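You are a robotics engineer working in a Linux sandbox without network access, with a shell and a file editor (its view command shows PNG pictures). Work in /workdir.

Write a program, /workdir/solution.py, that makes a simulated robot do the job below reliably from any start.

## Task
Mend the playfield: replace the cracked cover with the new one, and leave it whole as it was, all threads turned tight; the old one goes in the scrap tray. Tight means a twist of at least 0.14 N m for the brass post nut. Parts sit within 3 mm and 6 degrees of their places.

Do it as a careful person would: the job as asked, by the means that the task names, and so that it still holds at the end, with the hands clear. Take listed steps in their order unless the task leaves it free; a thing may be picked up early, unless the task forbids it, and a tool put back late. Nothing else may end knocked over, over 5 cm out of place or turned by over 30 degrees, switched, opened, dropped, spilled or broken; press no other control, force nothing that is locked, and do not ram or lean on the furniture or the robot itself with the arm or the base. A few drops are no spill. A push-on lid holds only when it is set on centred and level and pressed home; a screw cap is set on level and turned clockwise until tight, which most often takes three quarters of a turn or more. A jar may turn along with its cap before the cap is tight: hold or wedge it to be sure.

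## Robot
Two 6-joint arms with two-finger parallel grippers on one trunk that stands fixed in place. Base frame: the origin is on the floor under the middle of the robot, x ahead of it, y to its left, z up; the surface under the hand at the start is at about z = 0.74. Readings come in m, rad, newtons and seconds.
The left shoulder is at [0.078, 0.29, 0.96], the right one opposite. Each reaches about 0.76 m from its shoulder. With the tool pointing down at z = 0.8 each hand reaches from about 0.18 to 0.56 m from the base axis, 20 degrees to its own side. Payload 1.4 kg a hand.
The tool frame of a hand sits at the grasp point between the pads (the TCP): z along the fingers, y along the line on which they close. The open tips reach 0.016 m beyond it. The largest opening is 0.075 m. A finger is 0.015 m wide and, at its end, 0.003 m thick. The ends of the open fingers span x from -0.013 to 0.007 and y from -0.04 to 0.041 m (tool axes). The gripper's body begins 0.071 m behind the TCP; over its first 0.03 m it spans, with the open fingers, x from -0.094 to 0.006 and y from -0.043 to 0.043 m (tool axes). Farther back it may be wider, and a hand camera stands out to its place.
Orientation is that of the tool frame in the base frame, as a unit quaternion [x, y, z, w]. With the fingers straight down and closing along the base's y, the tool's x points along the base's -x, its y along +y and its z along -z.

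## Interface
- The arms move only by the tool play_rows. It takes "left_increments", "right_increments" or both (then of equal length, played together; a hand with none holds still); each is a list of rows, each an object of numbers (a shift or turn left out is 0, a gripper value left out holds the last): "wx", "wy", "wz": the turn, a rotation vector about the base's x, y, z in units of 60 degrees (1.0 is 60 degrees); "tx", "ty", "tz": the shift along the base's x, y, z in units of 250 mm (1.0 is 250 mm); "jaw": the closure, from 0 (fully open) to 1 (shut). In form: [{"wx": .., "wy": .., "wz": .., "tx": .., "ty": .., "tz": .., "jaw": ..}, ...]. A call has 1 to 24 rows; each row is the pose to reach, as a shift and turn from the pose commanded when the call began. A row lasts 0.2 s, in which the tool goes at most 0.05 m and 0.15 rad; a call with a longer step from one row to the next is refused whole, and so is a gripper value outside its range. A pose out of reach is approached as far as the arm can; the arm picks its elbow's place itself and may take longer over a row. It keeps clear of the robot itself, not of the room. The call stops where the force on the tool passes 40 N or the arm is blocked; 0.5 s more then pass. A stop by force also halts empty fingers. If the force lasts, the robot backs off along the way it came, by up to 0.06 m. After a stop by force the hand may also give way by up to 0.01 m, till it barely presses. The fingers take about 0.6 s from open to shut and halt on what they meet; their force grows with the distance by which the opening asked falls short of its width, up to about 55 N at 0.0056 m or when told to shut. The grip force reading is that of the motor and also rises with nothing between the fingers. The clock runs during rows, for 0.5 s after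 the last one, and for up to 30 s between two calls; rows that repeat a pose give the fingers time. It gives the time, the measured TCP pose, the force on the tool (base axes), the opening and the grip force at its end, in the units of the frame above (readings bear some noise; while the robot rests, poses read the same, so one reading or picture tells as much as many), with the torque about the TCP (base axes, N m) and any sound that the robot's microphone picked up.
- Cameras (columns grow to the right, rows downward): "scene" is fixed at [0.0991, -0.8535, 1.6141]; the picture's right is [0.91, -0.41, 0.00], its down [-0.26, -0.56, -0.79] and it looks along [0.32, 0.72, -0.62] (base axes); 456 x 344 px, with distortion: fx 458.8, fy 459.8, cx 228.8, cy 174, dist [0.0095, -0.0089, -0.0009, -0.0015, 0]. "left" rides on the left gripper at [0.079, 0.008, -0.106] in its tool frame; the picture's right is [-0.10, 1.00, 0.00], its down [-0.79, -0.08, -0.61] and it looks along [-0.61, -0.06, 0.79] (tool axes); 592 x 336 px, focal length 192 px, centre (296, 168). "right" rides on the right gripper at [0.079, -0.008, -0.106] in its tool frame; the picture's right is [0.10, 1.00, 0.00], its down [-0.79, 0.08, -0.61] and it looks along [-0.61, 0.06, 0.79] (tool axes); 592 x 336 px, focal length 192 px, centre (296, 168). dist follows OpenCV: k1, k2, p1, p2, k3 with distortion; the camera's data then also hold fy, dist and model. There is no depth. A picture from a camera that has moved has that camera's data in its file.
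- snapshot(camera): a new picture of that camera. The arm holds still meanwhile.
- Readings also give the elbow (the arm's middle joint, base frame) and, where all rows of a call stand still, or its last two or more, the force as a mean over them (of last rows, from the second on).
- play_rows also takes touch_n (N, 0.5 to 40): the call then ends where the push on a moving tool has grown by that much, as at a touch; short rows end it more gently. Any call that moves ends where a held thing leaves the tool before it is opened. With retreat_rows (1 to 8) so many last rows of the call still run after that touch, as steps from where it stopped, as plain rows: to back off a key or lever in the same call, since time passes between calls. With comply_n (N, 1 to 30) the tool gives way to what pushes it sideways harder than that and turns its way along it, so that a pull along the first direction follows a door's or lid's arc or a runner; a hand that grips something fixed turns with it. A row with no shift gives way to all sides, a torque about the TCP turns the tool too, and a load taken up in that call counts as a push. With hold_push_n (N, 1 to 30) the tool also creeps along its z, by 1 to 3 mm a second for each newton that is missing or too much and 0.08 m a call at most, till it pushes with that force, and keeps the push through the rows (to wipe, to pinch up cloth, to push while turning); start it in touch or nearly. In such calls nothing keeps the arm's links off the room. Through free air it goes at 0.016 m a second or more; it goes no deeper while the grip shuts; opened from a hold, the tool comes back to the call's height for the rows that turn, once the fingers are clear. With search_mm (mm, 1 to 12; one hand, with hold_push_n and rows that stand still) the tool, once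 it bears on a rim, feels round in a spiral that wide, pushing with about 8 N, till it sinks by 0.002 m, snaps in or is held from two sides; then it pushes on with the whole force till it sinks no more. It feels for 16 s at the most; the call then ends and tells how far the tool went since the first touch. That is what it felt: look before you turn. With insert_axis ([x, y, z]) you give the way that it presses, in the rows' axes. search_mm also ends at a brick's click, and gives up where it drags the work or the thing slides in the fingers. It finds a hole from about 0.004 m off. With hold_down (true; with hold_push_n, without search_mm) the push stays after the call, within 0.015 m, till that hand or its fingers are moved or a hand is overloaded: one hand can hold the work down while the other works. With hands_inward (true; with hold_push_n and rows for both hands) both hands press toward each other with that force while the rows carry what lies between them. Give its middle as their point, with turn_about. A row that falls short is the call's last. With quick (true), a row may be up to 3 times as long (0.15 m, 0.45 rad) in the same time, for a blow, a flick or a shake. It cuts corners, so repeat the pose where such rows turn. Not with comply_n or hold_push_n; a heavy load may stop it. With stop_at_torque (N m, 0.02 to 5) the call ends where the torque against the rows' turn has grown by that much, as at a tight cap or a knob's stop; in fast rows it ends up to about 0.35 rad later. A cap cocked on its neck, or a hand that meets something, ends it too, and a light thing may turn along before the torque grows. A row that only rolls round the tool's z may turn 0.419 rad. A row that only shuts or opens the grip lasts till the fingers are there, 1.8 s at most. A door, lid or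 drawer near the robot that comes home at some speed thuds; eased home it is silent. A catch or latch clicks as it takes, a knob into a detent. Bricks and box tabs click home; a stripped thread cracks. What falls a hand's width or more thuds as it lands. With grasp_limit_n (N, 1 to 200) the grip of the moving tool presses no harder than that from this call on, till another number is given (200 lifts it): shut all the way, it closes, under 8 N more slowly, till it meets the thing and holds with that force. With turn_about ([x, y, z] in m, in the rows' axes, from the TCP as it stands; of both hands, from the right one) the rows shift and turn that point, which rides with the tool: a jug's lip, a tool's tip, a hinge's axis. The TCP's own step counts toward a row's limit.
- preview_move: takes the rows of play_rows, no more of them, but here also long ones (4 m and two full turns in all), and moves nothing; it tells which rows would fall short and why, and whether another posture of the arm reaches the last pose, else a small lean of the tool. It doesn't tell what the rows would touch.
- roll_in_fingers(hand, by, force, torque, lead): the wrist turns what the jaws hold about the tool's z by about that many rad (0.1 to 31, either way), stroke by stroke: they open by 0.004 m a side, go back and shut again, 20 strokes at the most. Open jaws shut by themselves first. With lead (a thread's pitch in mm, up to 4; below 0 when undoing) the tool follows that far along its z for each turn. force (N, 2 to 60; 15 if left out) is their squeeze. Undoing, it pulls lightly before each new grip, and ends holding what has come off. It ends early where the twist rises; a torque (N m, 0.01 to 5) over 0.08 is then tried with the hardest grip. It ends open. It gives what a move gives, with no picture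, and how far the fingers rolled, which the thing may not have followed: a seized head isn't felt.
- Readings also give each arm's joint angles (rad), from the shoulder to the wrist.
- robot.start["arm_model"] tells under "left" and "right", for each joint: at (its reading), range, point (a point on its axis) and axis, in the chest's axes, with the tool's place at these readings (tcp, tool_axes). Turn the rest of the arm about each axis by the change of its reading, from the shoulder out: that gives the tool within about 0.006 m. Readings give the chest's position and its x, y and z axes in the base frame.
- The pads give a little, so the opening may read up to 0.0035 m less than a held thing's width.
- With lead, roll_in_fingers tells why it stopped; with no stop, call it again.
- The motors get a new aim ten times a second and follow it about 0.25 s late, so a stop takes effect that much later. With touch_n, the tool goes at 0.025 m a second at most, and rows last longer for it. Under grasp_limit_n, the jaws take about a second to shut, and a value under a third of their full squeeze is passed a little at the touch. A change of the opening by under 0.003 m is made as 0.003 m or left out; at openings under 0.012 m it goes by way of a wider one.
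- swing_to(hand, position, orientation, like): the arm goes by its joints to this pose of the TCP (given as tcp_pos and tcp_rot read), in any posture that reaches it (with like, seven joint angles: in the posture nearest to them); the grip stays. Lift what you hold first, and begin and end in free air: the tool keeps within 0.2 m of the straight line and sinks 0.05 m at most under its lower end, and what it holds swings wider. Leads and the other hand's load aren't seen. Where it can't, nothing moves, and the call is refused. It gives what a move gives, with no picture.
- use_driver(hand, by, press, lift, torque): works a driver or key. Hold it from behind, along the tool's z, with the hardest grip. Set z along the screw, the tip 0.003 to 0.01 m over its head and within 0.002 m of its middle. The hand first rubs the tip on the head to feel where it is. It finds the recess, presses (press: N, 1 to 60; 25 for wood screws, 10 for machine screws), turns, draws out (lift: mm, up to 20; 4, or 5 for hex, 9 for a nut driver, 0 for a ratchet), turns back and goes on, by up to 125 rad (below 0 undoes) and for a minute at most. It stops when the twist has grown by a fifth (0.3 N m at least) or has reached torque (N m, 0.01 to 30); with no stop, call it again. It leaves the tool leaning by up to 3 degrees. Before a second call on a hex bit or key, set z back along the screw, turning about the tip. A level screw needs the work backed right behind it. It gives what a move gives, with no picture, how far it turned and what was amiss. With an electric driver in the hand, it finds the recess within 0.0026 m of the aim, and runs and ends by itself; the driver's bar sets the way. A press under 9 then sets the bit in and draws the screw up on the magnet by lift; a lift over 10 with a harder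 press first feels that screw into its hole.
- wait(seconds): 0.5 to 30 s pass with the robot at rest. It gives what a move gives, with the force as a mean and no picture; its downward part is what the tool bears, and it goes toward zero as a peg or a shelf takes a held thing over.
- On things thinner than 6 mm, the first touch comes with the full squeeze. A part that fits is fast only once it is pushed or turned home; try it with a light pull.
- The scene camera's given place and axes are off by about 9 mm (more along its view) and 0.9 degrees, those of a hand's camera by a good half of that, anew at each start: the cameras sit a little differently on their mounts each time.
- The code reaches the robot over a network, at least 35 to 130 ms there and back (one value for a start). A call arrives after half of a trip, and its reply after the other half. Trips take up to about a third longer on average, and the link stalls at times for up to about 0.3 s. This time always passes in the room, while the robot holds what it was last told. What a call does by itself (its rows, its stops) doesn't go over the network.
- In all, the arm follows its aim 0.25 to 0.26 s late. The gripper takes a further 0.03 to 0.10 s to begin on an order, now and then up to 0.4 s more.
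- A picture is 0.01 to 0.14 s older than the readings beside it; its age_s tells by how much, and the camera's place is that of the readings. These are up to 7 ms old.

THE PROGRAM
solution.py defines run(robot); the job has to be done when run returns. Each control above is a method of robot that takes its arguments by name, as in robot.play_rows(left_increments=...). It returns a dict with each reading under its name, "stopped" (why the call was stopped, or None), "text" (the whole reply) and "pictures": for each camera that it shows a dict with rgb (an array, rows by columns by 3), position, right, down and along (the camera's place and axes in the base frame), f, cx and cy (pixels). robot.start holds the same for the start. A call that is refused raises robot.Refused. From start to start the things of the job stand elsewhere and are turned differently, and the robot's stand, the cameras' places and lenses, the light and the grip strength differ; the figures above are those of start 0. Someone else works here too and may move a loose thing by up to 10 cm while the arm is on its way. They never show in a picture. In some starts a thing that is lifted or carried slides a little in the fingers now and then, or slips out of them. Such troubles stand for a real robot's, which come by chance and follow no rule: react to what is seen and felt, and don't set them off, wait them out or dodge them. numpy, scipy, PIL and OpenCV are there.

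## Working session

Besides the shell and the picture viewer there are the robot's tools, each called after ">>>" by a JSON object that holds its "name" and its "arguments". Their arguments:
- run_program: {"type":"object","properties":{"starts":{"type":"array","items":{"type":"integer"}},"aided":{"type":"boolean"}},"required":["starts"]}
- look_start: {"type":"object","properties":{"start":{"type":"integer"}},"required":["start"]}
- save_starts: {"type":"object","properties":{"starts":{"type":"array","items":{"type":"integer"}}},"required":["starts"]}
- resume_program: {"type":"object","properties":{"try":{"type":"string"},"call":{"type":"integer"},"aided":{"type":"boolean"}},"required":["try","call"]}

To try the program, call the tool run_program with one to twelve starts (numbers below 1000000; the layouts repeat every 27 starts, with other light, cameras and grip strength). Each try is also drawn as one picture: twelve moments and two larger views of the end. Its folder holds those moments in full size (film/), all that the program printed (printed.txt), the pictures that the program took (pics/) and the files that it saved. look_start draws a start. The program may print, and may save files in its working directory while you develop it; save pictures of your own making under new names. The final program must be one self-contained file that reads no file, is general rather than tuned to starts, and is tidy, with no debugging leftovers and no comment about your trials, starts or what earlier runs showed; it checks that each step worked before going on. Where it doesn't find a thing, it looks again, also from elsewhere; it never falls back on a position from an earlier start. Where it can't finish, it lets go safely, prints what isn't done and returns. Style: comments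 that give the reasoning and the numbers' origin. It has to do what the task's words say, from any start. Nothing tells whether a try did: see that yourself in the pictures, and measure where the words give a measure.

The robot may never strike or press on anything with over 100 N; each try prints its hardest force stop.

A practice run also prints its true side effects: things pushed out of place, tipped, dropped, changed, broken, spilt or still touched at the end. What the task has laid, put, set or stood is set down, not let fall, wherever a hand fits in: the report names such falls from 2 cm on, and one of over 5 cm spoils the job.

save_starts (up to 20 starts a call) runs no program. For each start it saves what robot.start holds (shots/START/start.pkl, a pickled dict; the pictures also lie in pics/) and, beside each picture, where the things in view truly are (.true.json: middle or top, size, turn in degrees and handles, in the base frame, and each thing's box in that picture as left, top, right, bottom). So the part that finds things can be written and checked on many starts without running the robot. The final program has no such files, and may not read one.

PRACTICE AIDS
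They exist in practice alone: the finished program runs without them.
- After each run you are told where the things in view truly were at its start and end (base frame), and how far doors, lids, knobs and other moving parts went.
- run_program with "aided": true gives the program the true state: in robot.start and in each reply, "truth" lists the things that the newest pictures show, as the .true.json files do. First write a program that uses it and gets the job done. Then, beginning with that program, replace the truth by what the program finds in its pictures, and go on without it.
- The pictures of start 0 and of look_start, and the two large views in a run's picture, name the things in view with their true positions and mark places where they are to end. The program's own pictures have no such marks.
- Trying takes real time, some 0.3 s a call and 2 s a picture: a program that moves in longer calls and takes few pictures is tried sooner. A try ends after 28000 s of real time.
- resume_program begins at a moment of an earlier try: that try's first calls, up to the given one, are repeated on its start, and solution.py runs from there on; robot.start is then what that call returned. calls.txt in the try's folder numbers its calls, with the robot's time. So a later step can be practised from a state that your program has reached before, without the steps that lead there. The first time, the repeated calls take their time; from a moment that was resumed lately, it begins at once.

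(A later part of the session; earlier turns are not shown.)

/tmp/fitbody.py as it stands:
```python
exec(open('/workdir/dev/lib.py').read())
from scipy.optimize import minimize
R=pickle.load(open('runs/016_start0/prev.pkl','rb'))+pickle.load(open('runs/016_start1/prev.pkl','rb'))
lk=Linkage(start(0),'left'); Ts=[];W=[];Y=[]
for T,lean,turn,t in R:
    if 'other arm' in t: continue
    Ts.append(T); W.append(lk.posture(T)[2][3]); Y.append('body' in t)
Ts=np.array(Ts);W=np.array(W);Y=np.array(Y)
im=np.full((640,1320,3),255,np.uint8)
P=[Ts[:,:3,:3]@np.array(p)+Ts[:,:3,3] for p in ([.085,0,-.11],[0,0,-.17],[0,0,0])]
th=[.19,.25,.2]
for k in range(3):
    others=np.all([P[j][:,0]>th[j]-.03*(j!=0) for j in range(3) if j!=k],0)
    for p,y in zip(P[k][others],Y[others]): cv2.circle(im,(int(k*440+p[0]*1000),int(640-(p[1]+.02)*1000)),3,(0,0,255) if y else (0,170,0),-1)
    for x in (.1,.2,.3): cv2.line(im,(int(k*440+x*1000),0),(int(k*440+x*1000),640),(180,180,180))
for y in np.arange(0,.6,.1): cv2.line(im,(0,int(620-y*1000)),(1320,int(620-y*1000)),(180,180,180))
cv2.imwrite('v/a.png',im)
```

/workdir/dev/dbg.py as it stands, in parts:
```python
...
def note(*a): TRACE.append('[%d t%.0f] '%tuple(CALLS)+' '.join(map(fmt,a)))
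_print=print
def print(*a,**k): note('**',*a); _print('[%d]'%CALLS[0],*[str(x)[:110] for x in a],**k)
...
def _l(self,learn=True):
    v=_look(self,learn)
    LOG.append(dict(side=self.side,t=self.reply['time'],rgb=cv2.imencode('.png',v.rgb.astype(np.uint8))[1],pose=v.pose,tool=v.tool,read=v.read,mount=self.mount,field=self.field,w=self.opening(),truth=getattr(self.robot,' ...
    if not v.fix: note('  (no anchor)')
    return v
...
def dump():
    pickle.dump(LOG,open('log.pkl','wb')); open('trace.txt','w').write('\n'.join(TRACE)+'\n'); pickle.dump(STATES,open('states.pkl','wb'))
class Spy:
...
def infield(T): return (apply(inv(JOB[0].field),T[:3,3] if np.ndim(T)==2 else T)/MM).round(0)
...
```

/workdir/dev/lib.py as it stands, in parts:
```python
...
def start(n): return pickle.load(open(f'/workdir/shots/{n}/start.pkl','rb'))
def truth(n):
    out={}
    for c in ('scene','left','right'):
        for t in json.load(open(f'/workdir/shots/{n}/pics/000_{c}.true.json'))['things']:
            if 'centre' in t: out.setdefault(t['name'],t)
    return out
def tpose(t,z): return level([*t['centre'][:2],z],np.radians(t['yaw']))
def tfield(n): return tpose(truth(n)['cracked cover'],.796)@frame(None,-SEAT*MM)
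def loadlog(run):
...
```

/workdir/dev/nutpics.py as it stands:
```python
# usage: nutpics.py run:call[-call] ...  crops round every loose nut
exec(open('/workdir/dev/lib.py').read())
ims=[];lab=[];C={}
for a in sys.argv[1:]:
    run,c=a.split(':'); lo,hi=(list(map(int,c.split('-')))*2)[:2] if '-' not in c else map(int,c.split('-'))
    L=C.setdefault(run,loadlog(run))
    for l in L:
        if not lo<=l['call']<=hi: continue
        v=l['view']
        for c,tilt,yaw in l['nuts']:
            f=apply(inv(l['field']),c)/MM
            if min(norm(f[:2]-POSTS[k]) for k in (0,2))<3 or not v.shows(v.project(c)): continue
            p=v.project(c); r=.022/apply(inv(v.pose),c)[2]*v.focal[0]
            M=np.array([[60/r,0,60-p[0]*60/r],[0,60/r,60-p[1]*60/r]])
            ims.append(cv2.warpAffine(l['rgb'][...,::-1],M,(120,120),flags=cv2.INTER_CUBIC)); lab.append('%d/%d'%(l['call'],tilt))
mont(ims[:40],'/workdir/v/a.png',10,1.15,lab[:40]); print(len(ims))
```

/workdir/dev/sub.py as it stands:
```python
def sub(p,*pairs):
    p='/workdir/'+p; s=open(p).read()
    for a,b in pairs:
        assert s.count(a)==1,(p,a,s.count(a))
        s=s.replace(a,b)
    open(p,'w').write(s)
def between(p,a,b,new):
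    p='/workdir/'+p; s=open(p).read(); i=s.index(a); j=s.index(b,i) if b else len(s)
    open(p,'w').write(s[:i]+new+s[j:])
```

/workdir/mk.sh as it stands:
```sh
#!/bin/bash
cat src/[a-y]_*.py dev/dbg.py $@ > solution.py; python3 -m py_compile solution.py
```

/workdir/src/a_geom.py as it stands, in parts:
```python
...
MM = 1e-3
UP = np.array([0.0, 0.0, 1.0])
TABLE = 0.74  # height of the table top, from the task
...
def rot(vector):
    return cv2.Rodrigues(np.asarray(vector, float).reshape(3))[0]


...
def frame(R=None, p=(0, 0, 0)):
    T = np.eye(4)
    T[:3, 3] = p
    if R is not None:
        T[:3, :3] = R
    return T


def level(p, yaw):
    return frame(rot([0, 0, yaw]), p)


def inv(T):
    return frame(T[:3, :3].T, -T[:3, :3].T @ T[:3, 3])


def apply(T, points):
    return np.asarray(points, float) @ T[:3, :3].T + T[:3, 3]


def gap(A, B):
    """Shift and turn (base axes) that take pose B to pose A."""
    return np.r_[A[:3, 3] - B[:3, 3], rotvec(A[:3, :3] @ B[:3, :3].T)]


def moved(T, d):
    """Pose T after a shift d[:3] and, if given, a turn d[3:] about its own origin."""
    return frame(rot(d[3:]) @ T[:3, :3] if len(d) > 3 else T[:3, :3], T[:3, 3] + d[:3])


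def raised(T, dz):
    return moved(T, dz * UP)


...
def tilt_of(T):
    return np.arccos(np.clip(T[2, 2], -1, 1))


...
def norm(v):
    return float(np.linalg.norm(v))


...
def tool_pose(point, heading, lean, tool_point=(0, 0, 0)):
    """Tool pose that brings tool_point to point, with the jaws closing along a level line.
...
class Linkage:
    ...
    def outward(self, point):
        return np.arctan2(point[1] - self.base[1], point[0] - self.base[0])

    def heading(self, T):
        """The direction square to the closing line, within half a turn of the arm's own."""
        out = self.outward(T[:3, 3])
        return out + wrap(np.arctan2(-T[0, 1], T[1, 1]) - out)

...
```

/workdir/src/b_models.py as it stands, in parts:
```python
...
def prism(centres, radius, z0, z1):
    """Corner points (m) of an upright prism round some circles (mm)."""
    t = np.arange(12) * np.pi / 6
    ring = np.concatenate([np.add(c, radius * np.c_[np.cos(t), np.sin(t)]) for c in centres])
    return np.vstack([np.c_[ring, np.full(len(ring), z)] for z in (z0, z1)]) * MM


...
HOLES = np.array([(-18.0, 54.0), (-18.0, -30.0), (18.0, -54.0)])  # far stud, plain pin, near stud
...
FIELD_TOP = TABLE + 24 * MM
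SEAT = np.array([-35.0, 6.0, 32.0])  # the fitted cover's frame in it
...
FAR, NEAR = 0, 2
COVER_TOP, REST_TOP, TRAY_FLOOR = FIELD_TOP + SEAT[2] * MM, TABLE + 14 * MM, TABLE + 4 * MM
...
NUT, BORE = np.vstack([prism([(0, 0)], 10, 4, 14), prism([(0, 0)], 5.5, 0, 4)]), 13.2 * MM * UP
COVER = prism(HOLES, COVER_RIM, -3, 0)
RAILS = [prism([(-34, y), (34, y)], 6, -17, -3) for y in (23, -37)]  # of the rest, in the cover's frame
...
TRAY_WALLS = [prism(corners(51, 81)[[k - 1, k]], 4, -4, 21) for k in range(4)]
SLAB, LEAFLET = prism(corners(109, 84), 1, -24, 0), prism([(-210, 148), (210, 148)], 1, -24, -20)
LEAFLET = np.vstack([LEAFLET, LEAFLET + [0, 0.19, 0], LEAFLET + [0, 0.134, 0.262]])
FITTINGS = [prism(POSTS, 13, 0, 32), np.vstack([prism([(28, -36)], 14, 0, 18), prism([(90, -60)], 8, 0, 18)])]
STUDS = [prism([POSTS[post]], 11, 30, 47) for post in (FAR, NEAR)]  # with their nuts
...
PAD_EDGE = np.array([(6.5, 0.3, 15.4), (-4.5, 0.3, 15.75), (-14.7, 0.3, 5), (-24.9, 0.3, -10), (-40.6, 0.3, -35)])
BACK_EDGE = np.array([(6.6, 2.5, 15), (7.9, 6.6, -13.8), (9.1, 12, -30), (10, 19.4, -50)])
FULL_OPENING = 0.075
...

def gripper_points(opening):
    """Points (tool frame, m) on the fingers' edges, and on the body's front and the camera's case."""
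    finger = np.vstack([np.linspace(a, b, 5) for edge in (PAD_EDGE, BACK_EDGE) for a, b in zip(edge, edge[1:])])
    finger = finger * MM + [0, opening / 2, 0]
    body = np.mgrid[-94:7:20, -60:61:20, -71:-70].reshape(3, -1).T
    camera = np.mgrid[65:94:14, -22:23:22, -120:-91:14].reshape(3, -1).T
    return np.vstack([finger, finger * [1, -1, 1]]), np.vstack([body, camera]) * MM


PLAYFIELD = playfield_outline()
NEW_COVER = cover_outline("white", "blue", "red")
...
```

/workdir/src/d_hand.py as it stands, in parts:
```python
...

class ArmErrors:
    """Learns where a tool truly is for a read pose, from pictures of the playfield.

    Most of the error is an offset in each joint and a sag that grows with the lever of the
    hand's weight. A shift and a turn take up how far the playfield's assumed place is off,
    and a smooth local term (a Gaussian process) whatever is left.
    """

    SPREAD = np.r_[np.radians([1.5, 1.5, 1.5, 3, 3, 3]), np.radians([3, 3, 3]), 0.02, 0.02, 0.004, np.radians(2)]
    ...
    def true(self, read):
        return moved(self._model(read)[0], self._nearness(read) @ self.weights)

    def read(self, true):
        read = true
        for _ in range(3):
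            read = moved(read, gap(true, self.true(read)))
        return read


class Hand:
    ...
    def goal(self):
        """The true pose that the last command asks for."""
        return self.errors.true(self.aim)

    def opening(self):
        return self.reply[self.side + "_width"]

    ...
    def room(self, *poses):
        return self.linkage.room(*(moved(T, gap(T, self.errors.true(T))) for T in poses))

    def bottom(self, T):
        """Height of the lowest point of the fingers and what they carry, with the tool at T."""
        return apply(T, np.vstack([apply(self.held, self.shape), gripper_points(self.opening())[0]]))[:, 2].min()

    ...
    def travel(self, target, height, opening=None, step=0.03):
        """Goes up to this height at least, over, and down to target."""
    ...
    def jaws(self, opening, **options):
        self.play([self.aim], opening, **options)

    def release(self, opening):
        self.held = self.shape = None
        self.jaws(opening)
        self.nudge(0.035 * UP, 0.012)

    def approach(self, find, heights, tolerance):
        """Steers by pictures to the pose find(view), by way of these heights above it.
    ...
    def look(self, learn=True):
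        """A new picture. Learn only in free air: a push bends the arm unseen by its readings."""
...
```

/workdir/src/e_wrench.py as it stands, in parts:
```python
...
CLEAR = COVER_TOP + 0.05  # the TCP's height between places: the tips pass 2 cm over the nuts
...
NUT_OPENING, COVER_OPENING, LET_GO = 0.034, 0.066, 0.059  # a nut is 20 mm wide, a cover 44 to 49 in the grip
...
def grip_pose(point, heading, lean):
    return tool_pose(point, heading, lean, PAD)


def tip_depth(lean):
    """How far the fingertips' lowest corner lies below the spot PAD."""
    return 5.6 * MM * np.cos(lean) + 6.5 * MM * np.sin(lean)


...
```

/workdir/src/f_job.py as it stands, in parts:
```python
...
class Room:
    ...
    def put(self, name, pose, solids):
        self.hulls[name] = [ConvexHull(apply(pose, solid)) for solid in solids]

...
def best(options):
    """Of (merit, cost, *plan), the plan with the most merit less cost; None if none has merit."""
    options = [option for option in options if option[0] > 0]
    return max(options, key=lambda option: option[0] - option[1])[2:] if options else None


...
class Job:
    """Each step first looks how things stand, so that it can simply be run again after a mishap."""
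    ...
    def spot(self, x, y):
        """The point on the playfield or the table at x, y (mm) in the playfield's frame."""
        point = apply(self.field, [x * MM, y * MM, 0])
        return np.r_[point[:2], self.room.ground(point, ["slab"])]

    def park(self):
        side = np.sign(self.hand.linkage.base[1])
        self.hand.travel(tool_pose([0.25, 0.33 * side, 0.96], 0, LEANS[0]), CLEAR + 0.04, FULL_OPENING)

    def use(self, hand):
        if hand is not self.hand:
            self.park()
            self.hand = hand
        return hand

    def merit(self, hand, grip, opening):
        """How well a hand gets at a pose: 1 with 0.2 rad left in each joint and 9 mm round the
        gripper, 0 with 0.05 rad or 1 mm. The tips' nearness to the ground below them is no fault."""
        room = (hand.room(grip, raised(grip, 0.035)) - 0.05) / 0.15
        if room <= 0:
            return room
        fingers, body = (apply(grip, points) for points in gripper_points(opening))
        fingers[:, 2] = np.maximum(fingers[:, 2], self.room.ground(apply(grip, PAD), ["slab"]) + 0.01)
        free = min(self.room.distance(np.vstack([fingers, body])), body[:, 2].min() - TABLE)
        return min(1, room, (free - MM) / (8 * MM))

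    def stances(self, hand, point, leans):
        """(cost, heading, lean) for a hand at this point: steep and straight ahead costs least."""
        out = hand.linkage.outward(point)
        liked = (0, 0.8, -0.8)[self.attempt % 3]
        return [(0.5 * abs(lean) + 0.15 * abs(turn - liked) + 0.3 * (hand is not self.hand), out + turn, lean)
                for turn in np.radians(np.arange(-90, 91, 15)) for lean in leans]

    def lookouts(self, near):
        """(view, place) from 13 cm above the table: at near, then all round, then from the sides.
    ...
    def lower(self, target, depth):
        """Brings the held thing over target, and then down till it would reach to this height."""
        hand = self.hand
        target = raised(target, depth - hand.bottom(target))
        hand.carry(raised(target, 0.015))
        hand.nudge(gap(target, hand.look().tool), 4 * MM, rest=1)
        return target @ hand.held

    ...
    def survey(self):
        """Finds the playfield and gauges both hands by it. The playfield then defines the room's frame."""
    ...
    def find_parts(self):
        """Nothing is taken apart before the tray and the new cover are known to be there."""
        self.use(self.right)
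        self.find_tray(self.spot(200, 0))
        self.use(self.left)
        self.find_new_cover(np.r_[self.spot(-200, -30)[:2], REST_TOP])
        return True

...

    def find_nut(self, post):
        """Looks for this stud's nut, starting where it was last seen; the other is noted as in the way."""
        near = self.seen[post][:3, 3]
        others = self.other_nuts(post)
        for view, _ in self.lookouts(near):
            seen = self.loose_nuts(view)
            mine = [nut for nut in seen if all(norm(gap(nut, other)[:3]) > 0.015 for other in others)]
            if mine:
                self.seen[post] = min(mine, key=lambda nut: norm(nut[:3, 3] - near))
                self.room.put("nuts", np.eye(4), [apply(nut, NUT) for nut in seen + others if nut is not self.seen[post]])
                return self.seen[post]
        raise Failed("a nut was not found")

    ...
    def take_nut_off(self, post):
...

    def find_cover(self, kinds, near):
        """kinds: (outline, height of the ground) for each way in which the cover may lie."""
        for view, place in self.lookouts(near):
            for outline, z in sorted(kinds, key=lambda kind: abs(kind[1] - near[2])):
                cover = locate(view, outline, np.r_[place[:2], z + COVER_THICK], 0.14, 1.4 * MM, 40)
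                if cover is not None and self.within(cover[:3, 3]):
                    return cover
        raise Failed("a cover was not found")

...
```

View /workdir/v/a.png

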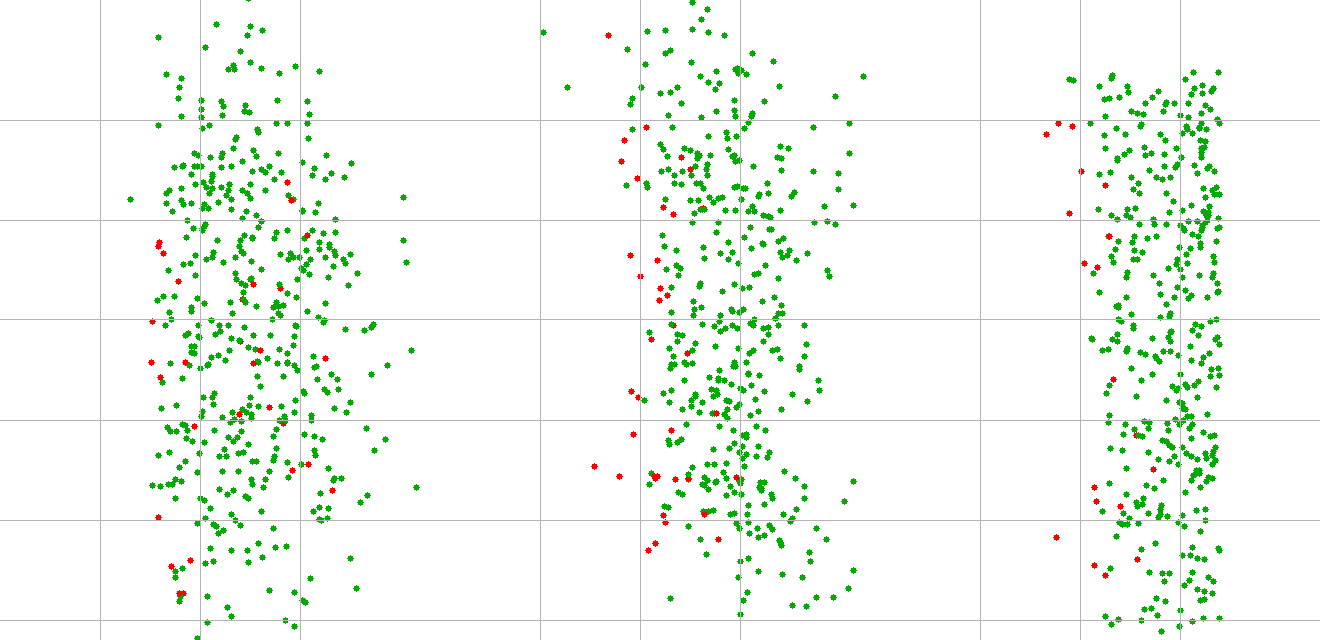

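```bash
cd /workdir; sed -i '/^im=/,$d' /tmp/fitbody.py; cat >> /tmp/fitbody.py <<'E'
f,b=gripper_points(.075)
F=np.array([[apply(T,b)[:,0].min(),apply(T,f)[:,0].min(),apply(T,[0,0,-.185])[0],w[0]] for T,w in zip(Ts,W)])
res=[]
for th in itertools.product(np.arange(.11,.2,.005),[.1,.14,.16,.18],np.arange(.14,.27,.01),np.arange(.1,.22,.02)):
    ok=(F>th).all(1); res.append((int((ok&Y).sum()),int((ok&~Y).sum()),np.round(th,3).tolist()))
for m in (0,2,5,10,20): print(max([r for r in res if r[0]<=m],key=lambda r:r[1]),(~Y).sum())
np.set_printoptions(precision=3)
k=np.flatnonzero(Y&(F[:,0]>.14)&(F[:,2]>.2)); print(np.c_[F[k],Ts[k,:3,3],Ts[k,:3,2]][:25])
E
python3 /tmp/fitbody.py
```

```text
(0, 363, [0.17, 0.1, 0.14, 0.1]) 541
(1, 380, [0.165, 0.1, 0.14, 0.1]) 541
(5, 399, [0.16, 0.1, 0.14, 0.1]) 541
(10, 412, [0.155, 0.16, 0.14, 0.2]) 541
(20, 434, [0.135, 0.16, 0.21, 0.1]) 541
[[ 0.141  0.233  0.222  0.256  0.254  0.253  0.752  0.173 -0.007 -0.985]
 [ 0.161  0.202  0.233  0.266  0.256  0.099  0.752  0.122  0.123 -0.985]
 [ 0.143  0.161  0.203  0.22   0.22   0.515  0.752  0.09   0.149 -0.985]
 [ 0.16   0.16   0.225  0.251  0.212  0.317  0.8   -0.072 -0.158 -0.985]
 [ 0.16   0.16   0.225  0.245  0.215  0.133  0.752 -0.055  0.165 -0.985]
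 [ 0.142  0.145  0.201  0.204  0.204  0.314  0.752  0.017 -0.173 -0.985]
 [ 0.146  0.176  0.234  0.217  0.225  0.434  0.752 -0.047  0.167 -0.985]
 [ 0.156  0.187  0.223  0.242  0.243  0.419  0.752  0.109  0.135 -0.985]
 [ 0.141  0.145  0.211  0.236  0.196  0.35   0.8   -0.081  0.153 -0.985]
 [ 0.166  0.211  0.221  0.253  0.274  0.151  0.752  0.285  0.312 -0.906]
 [ 0.15   0.15   0.215  0.239  0.204  0.374  0.8   -0.064 -0.162 -0.985]
 [ 0.154  0.157  0.211  0.215  0.217  0.309  0.8    0.028  0.171 -0.985]
 [ 0.149  0.189  0.202  0.21   0.252  0.114  0.752  0.27  -0.325 -0.906]
 [ 0.152  0.154  0.205  0.21   0.214  0.41   0.8    0.052  0.166 -0.985]
 [ 0.148  0.151  0.208  0.225  0.208  0.154  0.752 -0.004  0.5   -0.866]
 [ 0.147  0.239  0.207  0.24   0.283  0.003  0.752  0.408 -0.111 -0.906]
 [ 0.143  0.184  0.248  0.228  0.233  0.24   0.8   -0.08  -0.154 -0.985]
 [ 0.152  0.155  0.221  0.248  0.206  0.184  0.752 -0.08   0.154 -0.985]
 [ 0.153  0.156  0.207  0.213  0.216  0.521  0.752  0.047  0.167 -0.985]
 [ 0.144  0.227  0.228  0.265  0.259  0.079  0.752  0.169 -0.041 -0.985]
 [ 0.146  0.182  0.268  0.235  0.226  0.045  0.8   -0.226 -0.357 -0.906]
 [ 0.159  0.206  0.278  0.249  0.257  0.185  0.752 -0.115 -0.13  -0.985]
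 [ 0.156  0.186  0.223  0.252  0.242  0.108  0.752  0.106  0.137 -0.985]
 [ 0.159  0.177  0.304  0.276  0.214  0.055  0.752 -0.481 -0.518 -0.707]
 [ 0.155  0.232  0.238  0.275  0.268  0.02   0.752  0.164 -0.057 -0.985]]
```

```bash
cd /workdir; for r in runs/015_*; do echo -n "${r#runs/015_start}: "; grep -E 'find_nut|find_cover|no anchor' $r/trace.txt | sed -E 's/^\[[0-9]+ t[0-9]+\] +//; s/find_nut/N/; s/find_cover/C/; s/tilt /t/; s/\.//g; s/  */ /g; s/\(no anchor\)/!/' | tr '\n' ' ' | cut -c1-230; echo; done; grep -h approach runs/015_*/trace.txt | awk '{n=gsub(/\[/,"[")-1; c[n]++} END{for(k in c) print k,c[k]}'; grep -h 'approach' runs/015_*/trace.txt | awk '{n=gsub(/\[/,"[")-1; if(n>=5) print}' | cut -c1-200 | head
```

```text
101: C [-218 -70 -8] t0 C [-35 7 31] t0 C [207 -1 -18] t0 C [-217 -69 -9] t1 C [-35 5 32] t0 N [-95 48 0] t0 N [-70 -61 0] t0 

102: C [-196 -56 -9] t0 C [-35 6 31] t0 C [204 0 -18] t1 C [-195 -55 -9] t0 C [-35 6 32] t1 N [-94 48 0] t0 N [-70 -65 0] t0 

103: C [-210 -82 -7] t2 C [-35 6 31] t0 C [206 -1 -18] t1 C [-210 -82 -9] t0 C [-35 5 32] t0 N [-96 46 0] t0 N [-71 -64 0] t0 

104: C [-211 33 -8] t0 C [-35 7 31] t0 C [205 -0 -18] t1 C [-211 33 -8] t0 C [-34 6 31] t0 N [-96 46 0] t0 N [-69 -63 0] t0 

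105: C [-183 -141 -10] t0 C [-35 6 31] t0 C [205 -5 -19] t0 

106: C [-231 -37 -8] t1 C [-35 6 31] t0 C [205 -8 -18] t1 C [-231 -37 -8] t0 C [-34 7 32] t0 N [-94 48 0] t0 N [-71 -64 0] t0 

107: C [-198 -33 -8] t0 C [-35 6 31] t0 C [204 2 -18] t1 C [-197 -33 -9] t1 C [-35 6 32] t0 N [-94 46 0] t0 N [-71 -65 0] t0 

108: C [-194 -68 -10] t5 C [-35 5 31] t0 C [204 -0 -18] t1 C [-193 -68 -10] t3 C [-35 5 32] t1 N [-93 48 0] t0 N [-69 -62 0] t0 

109: C [-219 73 -8] t0 C [-35 6 31] t0 C [205 -4 -17] t1 C [-220 73 -7] t0 ! ! ! ! C [-35 6 32] t0 N [-94 47 0] t0 N [-71 -64 0] t0 

110: C [-193 -110 -9] t0 C [-35 6 31] t0 C [204 0 -18] t1 C [-192 -109 -10] t0 C [-34 6 31] t0 N [-95 45 0] t0 N [-70 -64 0] t0 

111: C [-216 41 -9] t0 C [-35 6 31] t0 C [206 0 -20] t0 C [-216 40 -8] t0 C [-34 6 31] t0 N [-96 47 0] t0 N [-72 -65 0] t0 

118: C [-223 34 -8] t0 C [-35 6 31] t0 C [-35 6 31] t1 C [ 60 29 -14] t4 C [ 63 34 -19] t4 C [ 62 32 -18] t4 C [ 64 38 -22] t3 C [ 61 31 -16] t5 C [ 60 30 -13] t7 C [ 62 34 -18] t5 ! C [ 60 31 -15] t4 C [ 61 33 -17] t4 C [52 21 3] t0 

0 4
1 60
2 32
3 49
4 7
5 5
6 1
7 1
[167 t343]    approach [-2.4 -2.9 -1.5] [-1.1 -1.3 -1.1] [ 2.1 -2.   2.2] [-1.   1.3 -3.1] [ 0.2  0.9 -1.3]
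[202 t386]    approach [ 0.5  3.8 -2.1] [2.3 0.4 2.6] [-1.8  1.3 -1.5] [ 1.5 -0.6  3.9] [-0.1 -0.   0.9]
[168 t343]    approach [-1.7 -1.4 -4.5] [-0.2 -1.4 -1.5] [ 0.9 -0.5 -0.1] [ 0.8 -0.4 -0.1] [-0.8  0.8 -0.1]
[203 t386]    approach [-0.   2.2 -0.7] [ 2.7 -0.4  3.3] [-1.1  1.3 -3.6] [ 1.6 -0.5  2.5] [-1.1  0.7 -3.1]
[153 t335]    approach [ 2.1  0.6 -5.8] [ 1.8  0.7 -2.1] [ 0.8  1.1 -0.1] [ 0.8  1.1 -0.1] [-0.1  0.7  0.2]
[174 t349]    approach [ -3.2   4.1 -39.5] [  3.1  -1.5 -13.2] [-0.  -0.8  2.1] [ 0.4 -0.9  2.5] [ 0.5 -0.8  2.2] [-0.3 -0.6  1. ]
[256 t564]    approach [ -0.1   1.6 -40.9] [ 1.3  1.5 -9. ] [-1.1 -0.4 -5.5] [-1.1 -0.5 -4.9] [-0.9 -0.4 -5. ] [-1.  -0.4 -4.9] [-1.  -0.5 -4.8]
```

```bash
cd /workdir; python3 dev/nutpics.py 014_start7:277-300 014_start7:314-326 014_start10:286-318 015_start104:176-196
```

```text
34
```

View /workdir/v/a.png

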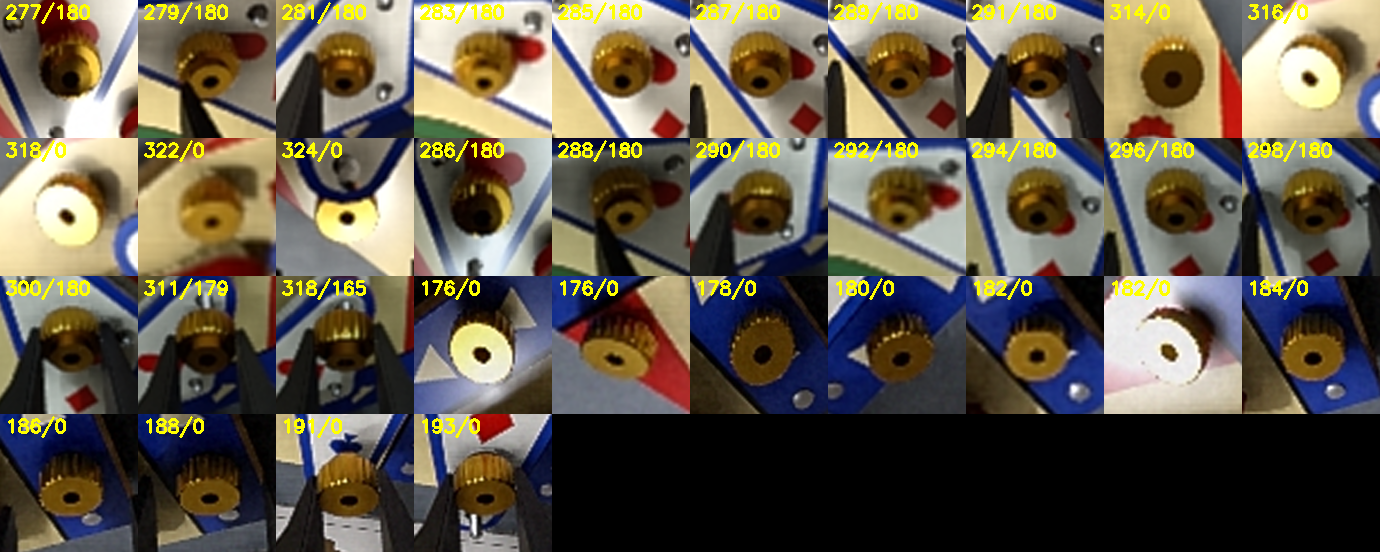

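```bash
cd /workdir; python3 - <<'E'
exec(open('dev/sub.py').read())
sub('src/d_hand.py',('''        return self.linkage.room(*(moved(T, gap(T, self.errors.true(T))) for T in poses))
''','''        """The least angle that these poses leave to a joint's end; 1 cm to the trunk counts as 0.05 rad."""
        reads = [moved(T, gap(T, self.errors.true(T))) for T in poses]
        return min(self.linkage.room(*reads), 5 * (apply(reads[0], BODY)[:, 0].min() - TRUNK_FRONT))
'''),('''class ArmErrors:''','''TRUNK_FRONT = 0.155  # preview_move lets the gripper's body come no nearer than about this x


class ArmErrors:'''),
("gripper_points(self.opening())[0]","finger_points(self.opening())"))
between('src/b_models.py','def gripper_points','PLAYFIELD = ','''def finger_points(opening):
    """Points (tool frame, m) on the fingers' edges."""
    return np.vstack([(FINGER + [0, opening / 2, 0]) * [1, sign, 1] for sign in (-1, 1)])


FINGER = np.vstack([np.linspace(a, b, 5) for edge in (PAD_EDGE, BACK_EDGE) for a, b in zip(edge, edge[1:])]) * MM
# Points on the front of the gripper's body and on the camera's case.
BODY = np.hstack([np.mgrid[-94:7:20, -60:61:20, -71:-70].reshape(3, -1), np.mgrid[65:94:14, -22:23:22, -120:-91:14].reshape(3, -1)]).T * MM
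''')
sub('src/f_job.py',("fingers, body = (apply(grip, points) for points in gripper_points(opening))","fingers, body = apply(grip, finger_points(opening)), apply(grip, BODY)"),
("tool_pose([0.25, 0.33 * side, 0.96]","tool_pose([0.28, 0.35 * side, 0.96]"))
E
cat > dev/fake.py <<'E'
class R: pass
def fake(n):
    r=R(); r.start=start(n); j=Job(r); t=truth(n)
    j.field=F=tfield(n); j.seat=F@frame(None,SEAT*MM); j.room.put("slab",F,[SLAB]); j.room.put("fittings",F,FITTINGS+STUDS+[LEAFLET])
    j.seen["tray"]=tpose(t["scrap tray"],TRAY_FLOOR); j.room.put('tray',j.seen['tray'],TRAY_WALLS); j.seen['new']=new=tpose(t['new cover'],REST_TOP+.003); j.room.put('rest',new,RAILS)
    return j
E
python3 - <<'E'
exec(open('/workdir/dev/lib.py').read()); exec(open('dev/fake.py').read())
L=loadlog('014_start7'); print([t for t in L[-3]['truth'] if 'nut' in t['name']][-2:])
for n in (0,1,3,6,7,10,13,24):
    j=fake(n); out=[]
    for hand in j.hands:
      for x,y in itertools.product((-260,-180,-100,-20,60,140),(-130,-180,-230)):
        p=j.spot(x,y)+.01*UP
        m=max((min(j.merit(hand,grip_pose(p,h,l),NUT_OPENING) for l in np.radians([45,-30])),round(np.degrees(h))) for _,h,_ in j.stances(hand,p,[0]))
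        if m[0]>.3: out.append('%s(%d,%d)%.1f@%d'%(hand.side[0],x,y,*m))
    print(n,*out)
E
```

```text
[{'name': 'brass post nut', 'centre': [0.508, 0.19, 0.803], 'size': [0.02, 0.02, 0.014], 'yaw': -60.0, 'tilt': 0, 'foot_top_z': [0.796, 0.81]}, {'name': 'brass post nut', 'centre': [0.393, 0.109, 0.772], 'size': [0.02, 0.02, 0.014], 'yaw': -81.0, 'tilt': 0, 'foot_top_z': [0.765, 0.779]}]
0 l(-260,-130)1.0@63 l(-260,-180)1.0@-92 l(-180,-180)1.0@-77 l(-100,-130)0.5@54 l(-100,-180)1.0@-88 l(-100,-230)0.5@-80 l(-20,-180)0.9@-109 r(-20,-180)1.0@125 r(-20,-230)0.7@100 r(60,-130)0.6@-54 r(60,-180)1.0@115 r(60,-230)1.0@104 r(140,-130)1.0@100 r(140,-180)1.0@102 r(140,-230)1.0@105
1 l(-260,-130)1.0@71 l(-180,-130)1.0@-67 l(-180,-180)0.7@-89 l(-100,-130)1.0@-80 l(-100,-180)1.0@-87 l(-20,-130)0.7@-103 l(-20,-180)1.0@-95 r(60,-130)0.8@103 r(60,-180)1.0@108 r(60,-230)0.5@83 r(140,-130)1.0@107 r(140,-180)1.0@111 r(140,-230)1.0@85
3 l(-260,-130)1.0@94 l(-260,-180)1.0@81 l(-180,-130)1.0@77 l(-180,-180)1.0@75 l(-100,-130)1.0@62 l(-100,-180)1.0@-63 l(-100,-230)0.6@-85 l(-20,-130)1.0@-86 l(-20,-180)1.0@-61 l(-20,-230)1.0@-84 l(60,-180)1.0@-101 l(60,-230)1.0@-93 l(140,-230)0.5@-113 r(60,-180)0.4@128 r(140,-130)0.4@116 r(140,-180)1.0@120 r(140,-230)1.0@109
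6 l(-260,-130)1.0@-67 l(-180,-130)1.0@-65 l(-180,-180)0.7@-88 l(-100,-130)0.6@-89 l(-100,-180)0.8@-96 r(-20,-130)1.0@106 r(-20,-180)1.0@95 r(60,-130)0.5@-55 r(60,-180)1.0@99 r(60,-230)0.7@88 r(140,-130)0.7@97 r(140,-180)1.0@98 r(140,-230)1.0@86
7 l(-260,-130)1.0@89 l(-180,-130)0.6@-81 l(-180,-180)0.6@-86 l(-100,-130)1.0@-82 l(-100,-180)1.0@-89 l(-20,-180)1.0@-71 l(60,-180)0.7@-94 l(60,-230)0.5@-86 r(60,-180)0.4@114 r(140,-130)0.6@101 r(140,-180)1.0@120 r(140,-230)1.0@95
10 l(-260,-130)1.0@86 l(-260,-180)1.0@85 l(-260,-230)0.7@85 l(-180,-130)1.0@70 l(-180,-180)1.0@67 l(-180,-230)1.0@-87 l(-100,-130)1.0@-78 l(-100,-180)1.0@53 l(-100,-230)1.0@-74 l(-20,-130)1.0@-88 l(-20,-180)1.0@-93 l(-20,-230)1.0@-70 l(60,-180)0.3@-101 l(60,-230)1.0@-107 l(140,-230)1.0@37 r(60,-180)0.9@-43 r(60,-230)1.0@126 r(140,-130)0.5@-55 r(140,-180)1.0@113 r(140,-230)1.0@116
13 l(-260,-130)1.0@-56 l(-260,-180)1.0@-93 l(-180,-130)1.0@-82 l(-180,-180)1.0@-74 l(-100,-130)0.6@-104 l(-100,-180)1.0@-111 r(-180,-130)0.8@-34 r(-100,-180)0.9@112 r(-20,-130)1.0@99 r(-20,-180)1.0@117 r(-20,-230)1.0@92 r(60,-130)1.0@102 r(60,-180)1.0@104 r(60,-230)1.0@93 r(140,-130)0.9@-61 r(140,-180)1.0@90 r(140,-230)1.0@90
24 l(-260,-130)0.5@86 l(-100,-130)1.0@-92 l(-20,-130)0.6@-107 l(-20,-180)0.4@-85 l(60,-130)0.5@-72 l(60,-180)0.9@-94 r(140,-130)0.6@108 r(140,-180)0.6@98
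```

```bash
cd /workdir; cp -r src old/src_015; python3 - <<'E'
exec(open('dev/sub.py').read())
sub('src/b_models.py',('''COVER = prism(HOLES''','''HEAD = 9 * MM * UP  # the middle of its knurled head
COVER = prism(HOLES'''))
E
cat > dev/e11.py <<'E'
def nut_pose(foot,tilt,yaw):
    T=frame(rot([0,0,yaw])@rot([0,tilt,0]))
    return frame(T[:3,:3],foot-np.r_[apply(T,HEAD)[:2],apply(T,NUT)[:,2].min()])
def tnut(job,near):
    ts=[t for t in job.robot.truth if t['name']=='brass post nut']
    oc=[t for t in job.robot.truth if t['name']=='cracked cover']
    if oc: job.W=job.seat@inv(level([*oc[0]['centre'][:2],.796],np.radians(oc[0]['yaw'])))
    t=min(ts,key=lambda t:norm(apply(job.W,t['centre'])-near)); return apply(job.W,t['centre']),t
def ngrip(nut,ground,h,l):
    c=apply(nut,HEAD); return grip_pose(np.r_[c[:2],max(c[2],ground+tip_depth(l)+1*MM)],h,l)
def exp(robot):
    job=Job(robot); job.survey(); job.find_parts(); job.take_nut_off(NEAR); hand=job.left
    rng=np.random.default_rng(int(robot.start['left_tcp_pos'][0]*1e5))
    hand.look(); nut=job.seen[NEAR]; tnut(job,nut[:3,3]); ground=FIELD_TOP
    spots=[job.spot(x,y) for x in (-260,-180,-100,-20,60) for y in (-130,-180)]
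    benches=[(p,h) for p in spots for _,h,_ in job.stances(hand,p,[0]) if min(job.merit(hand,grip_pose(p+.01*UP,h,l),NUT_OPENING) for l in np.radians([45,-30]))>.6]
    note('benches',len(benches)); bench=benches[rng.integers(len(benches))]
    plan=[(10,10),(45,-30),(45,-30),(45,-30),(45,-30),(-20,25),(-10,35)] if rng.random()<.5 else [(10,10),(35,-10),(35,-10),(45,-30),(-30,45),(-30,45)]
    for k,(l0,l1) in enumerate(plan):
        TAG[0]='move'; l0,l1=np.radians([l0,l1]); h0=bench[1] if k else hand.linkage.heading(hand.goal())
        g=ngrip(nut,ground,h0,l0)
        hand.travel(raised(g,.035),CLEAR,NUT_OPENING); hand.approach(lambda v:g,(.014,0),2*MM); hand.jaws(0,grasp_limit_n=30)
        hand.held,hand.shape=inv(g)@nut,NUT; note('gripped',hand.opening())
        ground=TABLE; rest=job.lower(grip_pose(bench[0],bench[1],l1),ground-1*MM); hand.release(NUT_OPENING)
        hand.look(); c,t=tnut(job,rest[:3,3]); yaw=np.arctan2(rest[1,2],rest[0,2])
        note('placed tilt',round(np.degrees(tilt_of(rest))),'yaw',round(np.degrees(yaw)),'->',t['tilt'],t['yaw'],infield(c),'off',(c-apply(rest,[0,0,.007]))/MM)
        nut=nut_pose(np.r_[c[:2],ground],np.radians(t['tilt']),yaw); nut=moved(nut,(c-apply(nut,[0,0,.007]))*[1,1,0])
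        TAG[0]='inspect %f %f'%(np.radians(t['tilt']),yaw)
        for turn in (-.9,0,.9):
            p=np.r_[c[:2],ground+.05]; out=hand.linkage.outward(p)
            pl=best((job.merit(hand,grip_pose(p,out+turn+d,l),FULL_OPENING),abs(l-.3)+abs(d),grip_pose(p,out+turn+d,l)) for l in np.radians([-20,-10,0,10,20,30]) for d in (0,.3,-.3))
            if pl: hand.travel(pl[0],CLEAR,FULL_OPENING); hand.look()
        TAG[0]='lookout %f %f'%(np.radians(t['tilt']),yaw); next(job.lookouts(c+np.r_[rng.uniform(-.04,.08,2),0])); job.use(hand)
def run(robot):
    try: exp(Spy(robot))
    except Exception: _print(traceback.format_exc()[-500:])
    dump()
E
./mk.sh dev/e11.py
```

```text
(no output)
```

>>> {"name": "run_program", "arguments": {"starts": [130,132,133,135,138,145], "aided": true}}

```text
start 130: the program ran to its end; ended at 392 s after 221 calls; force stops 0; side effects: none; picture: runs/017_start130/film.png
truly, at the start (base frame, m): new cover middle [0.337, 0.174, 0.755], turned -90.0 degrees; brass post nut middle [0.508, 0.049, 0.803], turned -78.0 degrees; brass post nut middle [0.409, -0.008, 0.803], turned -78.0 degrees; cracked cover middle [0.459, 0.02, 0.794], turned -78.0 degrees; scrap top [0.5, -0.211, 0.744], turned -78.0 degrees; cover rest middle [0.329, 0.18, 0.747], turned -90.0 degrees; scrap tray middle [0.5, -0.211, 0.752], turned -78.0 degrees
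truly, at the end (base frame, m): new cover middle [0.337, 0.174, 0.755], turned -90.0 degrees; brass post nut middle [0.508, 0.049, 0.803], turned -78.0 degrees; brass post nut middle [0.262, 0.057, 0.747], turned -116.0 degrees; cracked cover middle [0.459, 0.02, 0.794], turned -78.0 degrees; scrap top [0.5, -0.211, 0.744], turned -78.0 degrees; cover rest middle [0.329, 0.18, 0.747], turned -90.0 degrees; scrap tray middle [0.5, -0.211, 0.752], turned -78.0 degrees; spring peg block middle [0.548, -0.518, 0.75], turned -78.0 degrees; brass shooter collar middle [0.558, -0.567, 0.755], turned -78.0 degrees

start 132: the program ran to its end; ended at 331 s after 200 calls; force stops 0; side effects: none; picture: runs/017_start132/film.png
truly, at the start (base frame, m): new cover middle [0.249, 0.313, 0.755], turned -70.0 degrees; brass post nut middle [0.472, 0.226, 0.803], turned -78.0 degrees; brass post nut middle [0.374, 0.169, 0.803], turned -78.0 degrees; cracked cover middle [0.423, 0.197, 0.794], turned -78.0 degrees; scrap top [0.465, -0.034, 0.744], turned -78.0 degrees; cover rest middle [0.24, 0.316, 0.747], turned -70.0 degrees; scrap tray middle [0.465, -0.034, 0.752], turned -78.0 degrees; playfield leaflet middle [0.663, 0.211, 0.873], turned -78.0 degrees; long shooter spring middle [0.502, -0.292, 0.784], turned -78.0 degrees
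truly, at the end (base frame, m): new cover middle [0.249, 0.313, 0.755], turned -70.0 degrees; brass post nut middle [0.472, 0.226, 0.803], turned -78.0 degrees; brass post nut middle [0.261, 0.068, 0.75], turned -172.0 degrees; cracked cover middle [0.423, 0.197, 0.794], turned -78.0 degrees; scrap top [0.465, -0.034, 0.744], turned -78.0 degrees; cover rest middle [0.24, 0.316, 0.747], turned -70.0 degrees; long shooter spring middle [0.502, -0.292, 0.784], turned -78.0 degrees; short barrel spring middle [0.512, -0.341, 0.759], turned -78.0 degrees; spring peg block middle [0.512, -0.341, 0.75], turned -78.0 degrees; brass shooter collar middle [0.522, -0.39, 0.755], turned -78.0 degrees; shooter rod middle [0.55, -0.527, 0.841], turned -78.0 degrees; scrap tray middle [0.465, -0.034, 0.752], turned -78.0 degrees; playfield leaflet middle [0.663, 0.211, 0.873], turned -78.0 degrees

start 133: the program ran to its end; ended at 215 s after 117 calls; force stops 0; side effects: none; picture: runs/017_start133/film.png
truly, at the start (base frame, m): new cover middle [0.377, 0.345, 0.755], turned -91.0 degrees; brass post nut middle [0.508, 0.19, 0.803], turned -78.0 degrees; brass post nut middle [0.409, 0.133, 0.803], turned -78.0 degrees; cracked cover middle [0.459, 0.162, 0.794], turned -78.0 degrees; scrap top [0.5, -0.07, 0.744], turned -78.0 degrees; cover rest middle [0.37, 0.351, 0.747], turned -91.0 degrees; scrap tray middle [0.5, -0.07, 0.752], turned -78.0 degrees; playfield leaflet middle [0.698, 0.175, 0.873], turned -78.0 degrees
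truly, at the end (base frame, m): new cover middle [0.377, 0.345, 0.755], turned -91.0 degrees; brass post nut middle [0.508, 0.19, 0.803], turned -78.0 degrees; brass post nut middle [0.314, 0.406, 0.75], turned -33.0 degrees; cracked cover middle [0.459, 0.162, 0.794], turned -78.0 degrees; scrap top [0.5, -0.07, 0.744], turned -78.0 degrees; cover rest middle [0.37, 0.351, 0.747], turned -91.0 degrees; long shooter spring middle [0.538, -0.327, 0.784], turned -78.0 degrees; short barrel spring middle [0.548, -0.376, 0.759], turned -78.0 degrees; spring peg block middle [0.548, -0.376, 0.75], turned -78.0 degrees; brass shooter collar middle [0.558, -0.425, 0.755], turned -78.0 degrees; scrap tray middle [0.5, -0.07, 0.752], turned -78.0 degrees; shooter rod middle [0.586, -0.563, 0.841], turned -78.0 degrees
^^^^^
  File "solution.py", line 816, in travel
    if self.move(*ends, target, opening=opening, step=step):
       ~~~~~~~~~^^^^^^^^^^^^^^^^^^^^^^^^^^^^^^^^^^^^^^^^^^^
  File "solution.py", line 804, in move
    return self.play(aims[1:] + aims[-1:] * rest, opening, **options)
           ~~~~~~~~~^^^^^^^^^^^^^^^^^^^^^^^^^^^^^^^^^^^^^^^^^^^^^^^^^
  File "solution.py", line 783, in play
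    raise Failed(f"the {self.side} hand lost what it held")
<run_path>.Failed: the left hand lost what it held

start 135: the program ran to its end; ended at 255 s after 134 calls; force stops 0; side effects: none; picture: runs/017_start135/film.png
truly, at the start (base frame, m): new cover middle [0.388, 0.198, 0.755], turned -79.0 degrees; brass post nut middle [0.543, 0.084, 0.803], turned -78.0 degrees; brass post nut middle [0.445, 0.027, 0.803], turned -78.0 degrees; cracked cover middle [0.494, 0.056, 0.794], turned -78.0 degrees; scrap top [0.535, -0.176, 0.744], turned -78.0 degrees; cover rest middle [0.38, 0.202, 0.747], turned -79.0 degrees; scrap tray middle [0.535, -0.176, 0.752], turned -78.0 degrees
truly, at the end (base frame, m): 
^^^^^
  File "solution.py", line 816, in travel
    if self.move(*ends, target, opening=opening, step=step):
       ~~~~~~~~~^^^^^^^^^^^^^^^^^^^^^^^^^^^^^^^^^^^^^^^^^^^
  File "solution.py", line 804, in move
    return self.play(aims[1:] + aims[-1:] * rest, opening, **options)
           ~~~~~~~~~^^^^^^^^^^^^^^^^^^^^^^^^^^^^^^^^^^^^^^^^^^^^^^^^^
  File "solution.py", line 783, in play
    raise Failed(f"the {self.side} hand lost what it held")
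<run_path>.Failed: the left hand lost what it held

start 138: the program ran to its end; ended at 380 s after 213 calls; force stops 0; side effects: none; picture: runs/017_start138/film.png
truly, at the start (base frame, m): new cover middle [0.491, 0.381, 0.755], turned -66.0 degrees; brass post nut middle [0.543, 0.226, 0.803], turned -78.0 degrees; brass post nut middle [0.445, 0.169, 0.803], turned -78.0 degrees; cracked cover middle [0.494, 0.197, 0.794], turned -78.0 degrees; scrap top [0.535, -0.034, 0.744], turned -78.0 degrees; cover rest middle [0.482, 0.384, 0.747], turned -66.0 degrees; scrap tray middle [0.535, -0.034, 0.752], turned -78.0 degrees; long shooter spring middle [0.573, -0.292, 0.784], turned -78.0 degrees
truly, at the end (base frame, m): new cover middle [0.491, 0.381, 0.755], turned -66.0 degrees; brass post nut middle [0.543, 0.226, 0.803], turned -78.0 degrees; brass post nut middle [0.298, 0.221, 0.75], turned 148.0 degrees; cracked cover middle [0.494, 0.197, 0.794], turned -78.0 degrees; scrap top [0.535, -0.034, 0.744], turned -78.0 degrees; cover rest middle [0.482, 0.384, 0.747], turned -66.0 degrees; long shooter spring middle [0.573, -0.292, 0.784], turned -78.0 degrees; short barrel spring middle [0.583, -0.341, 0.759], turned -78.0 degrees; spring peg block middle [0.583, -0.341, 0.75], turned -78.0 degrees; brass shooter collar middle [0.593, -0.39, 0.755], turned -78.0 degrees

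start 145: the program ran to its end; ended at 289 s after 182 calls; force stops 0; side effects: none; picture: runs/017_start145/film.png
truly, at the start (base frame, m): new cover middle [0.518, 0.351, 0.755], turned -56.0 degrees; brass post nut middle [0.579, 0.19, 0.803], turned -78.0 degrees; brass post nut middle [0.48, 0.133, 0.803], turned -78.0 degrees; cracked cover middle [0.529, 0.162, 0.794], turned -78.0 degrees; scrap top [0.571, -0.07, 0.744], turned -78.0 degrees; cover rest middle [0.509, 0.353, 0.747], turned -56.0 degrees; scrap tray middle [0.571, -0.07, 0.752], turned -78.0 degrees
truly, at the end (base frame, m): new cover middle [0.518, 0.351, 0.755], turned -56.0 degrees; brass post nut middle [0.579, 0.19, 0.803], turned -78.0 degrees; brass post nut middle [0.352, 0.115, 0.747], turned 175.0 degrees; cracked cover middle [0.529, 0.162, 0.794], turned -78.0 degrees; scrap top [0.571, -0.07, 0.744], turned -78.0 degrees; cover rest middle [0.509, 0.353, 0.747], turned -56.0 degrees; long shooter spring middle [0.608, -0.327, 0.784], turned -78.0 degrees; short barrel spring middle [0.618, -0.376, 0.759], turned -78.0 degrees; scrap tray middle [0.571, -0.07, 0.752], turned -78.0 degrees; spring peg block middle [0.618, -0.376, 0.75], turned -78.0 degrees; brass shooter collar middle [0.628, -0.425, 0.755], turned -78.0 degrees
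```

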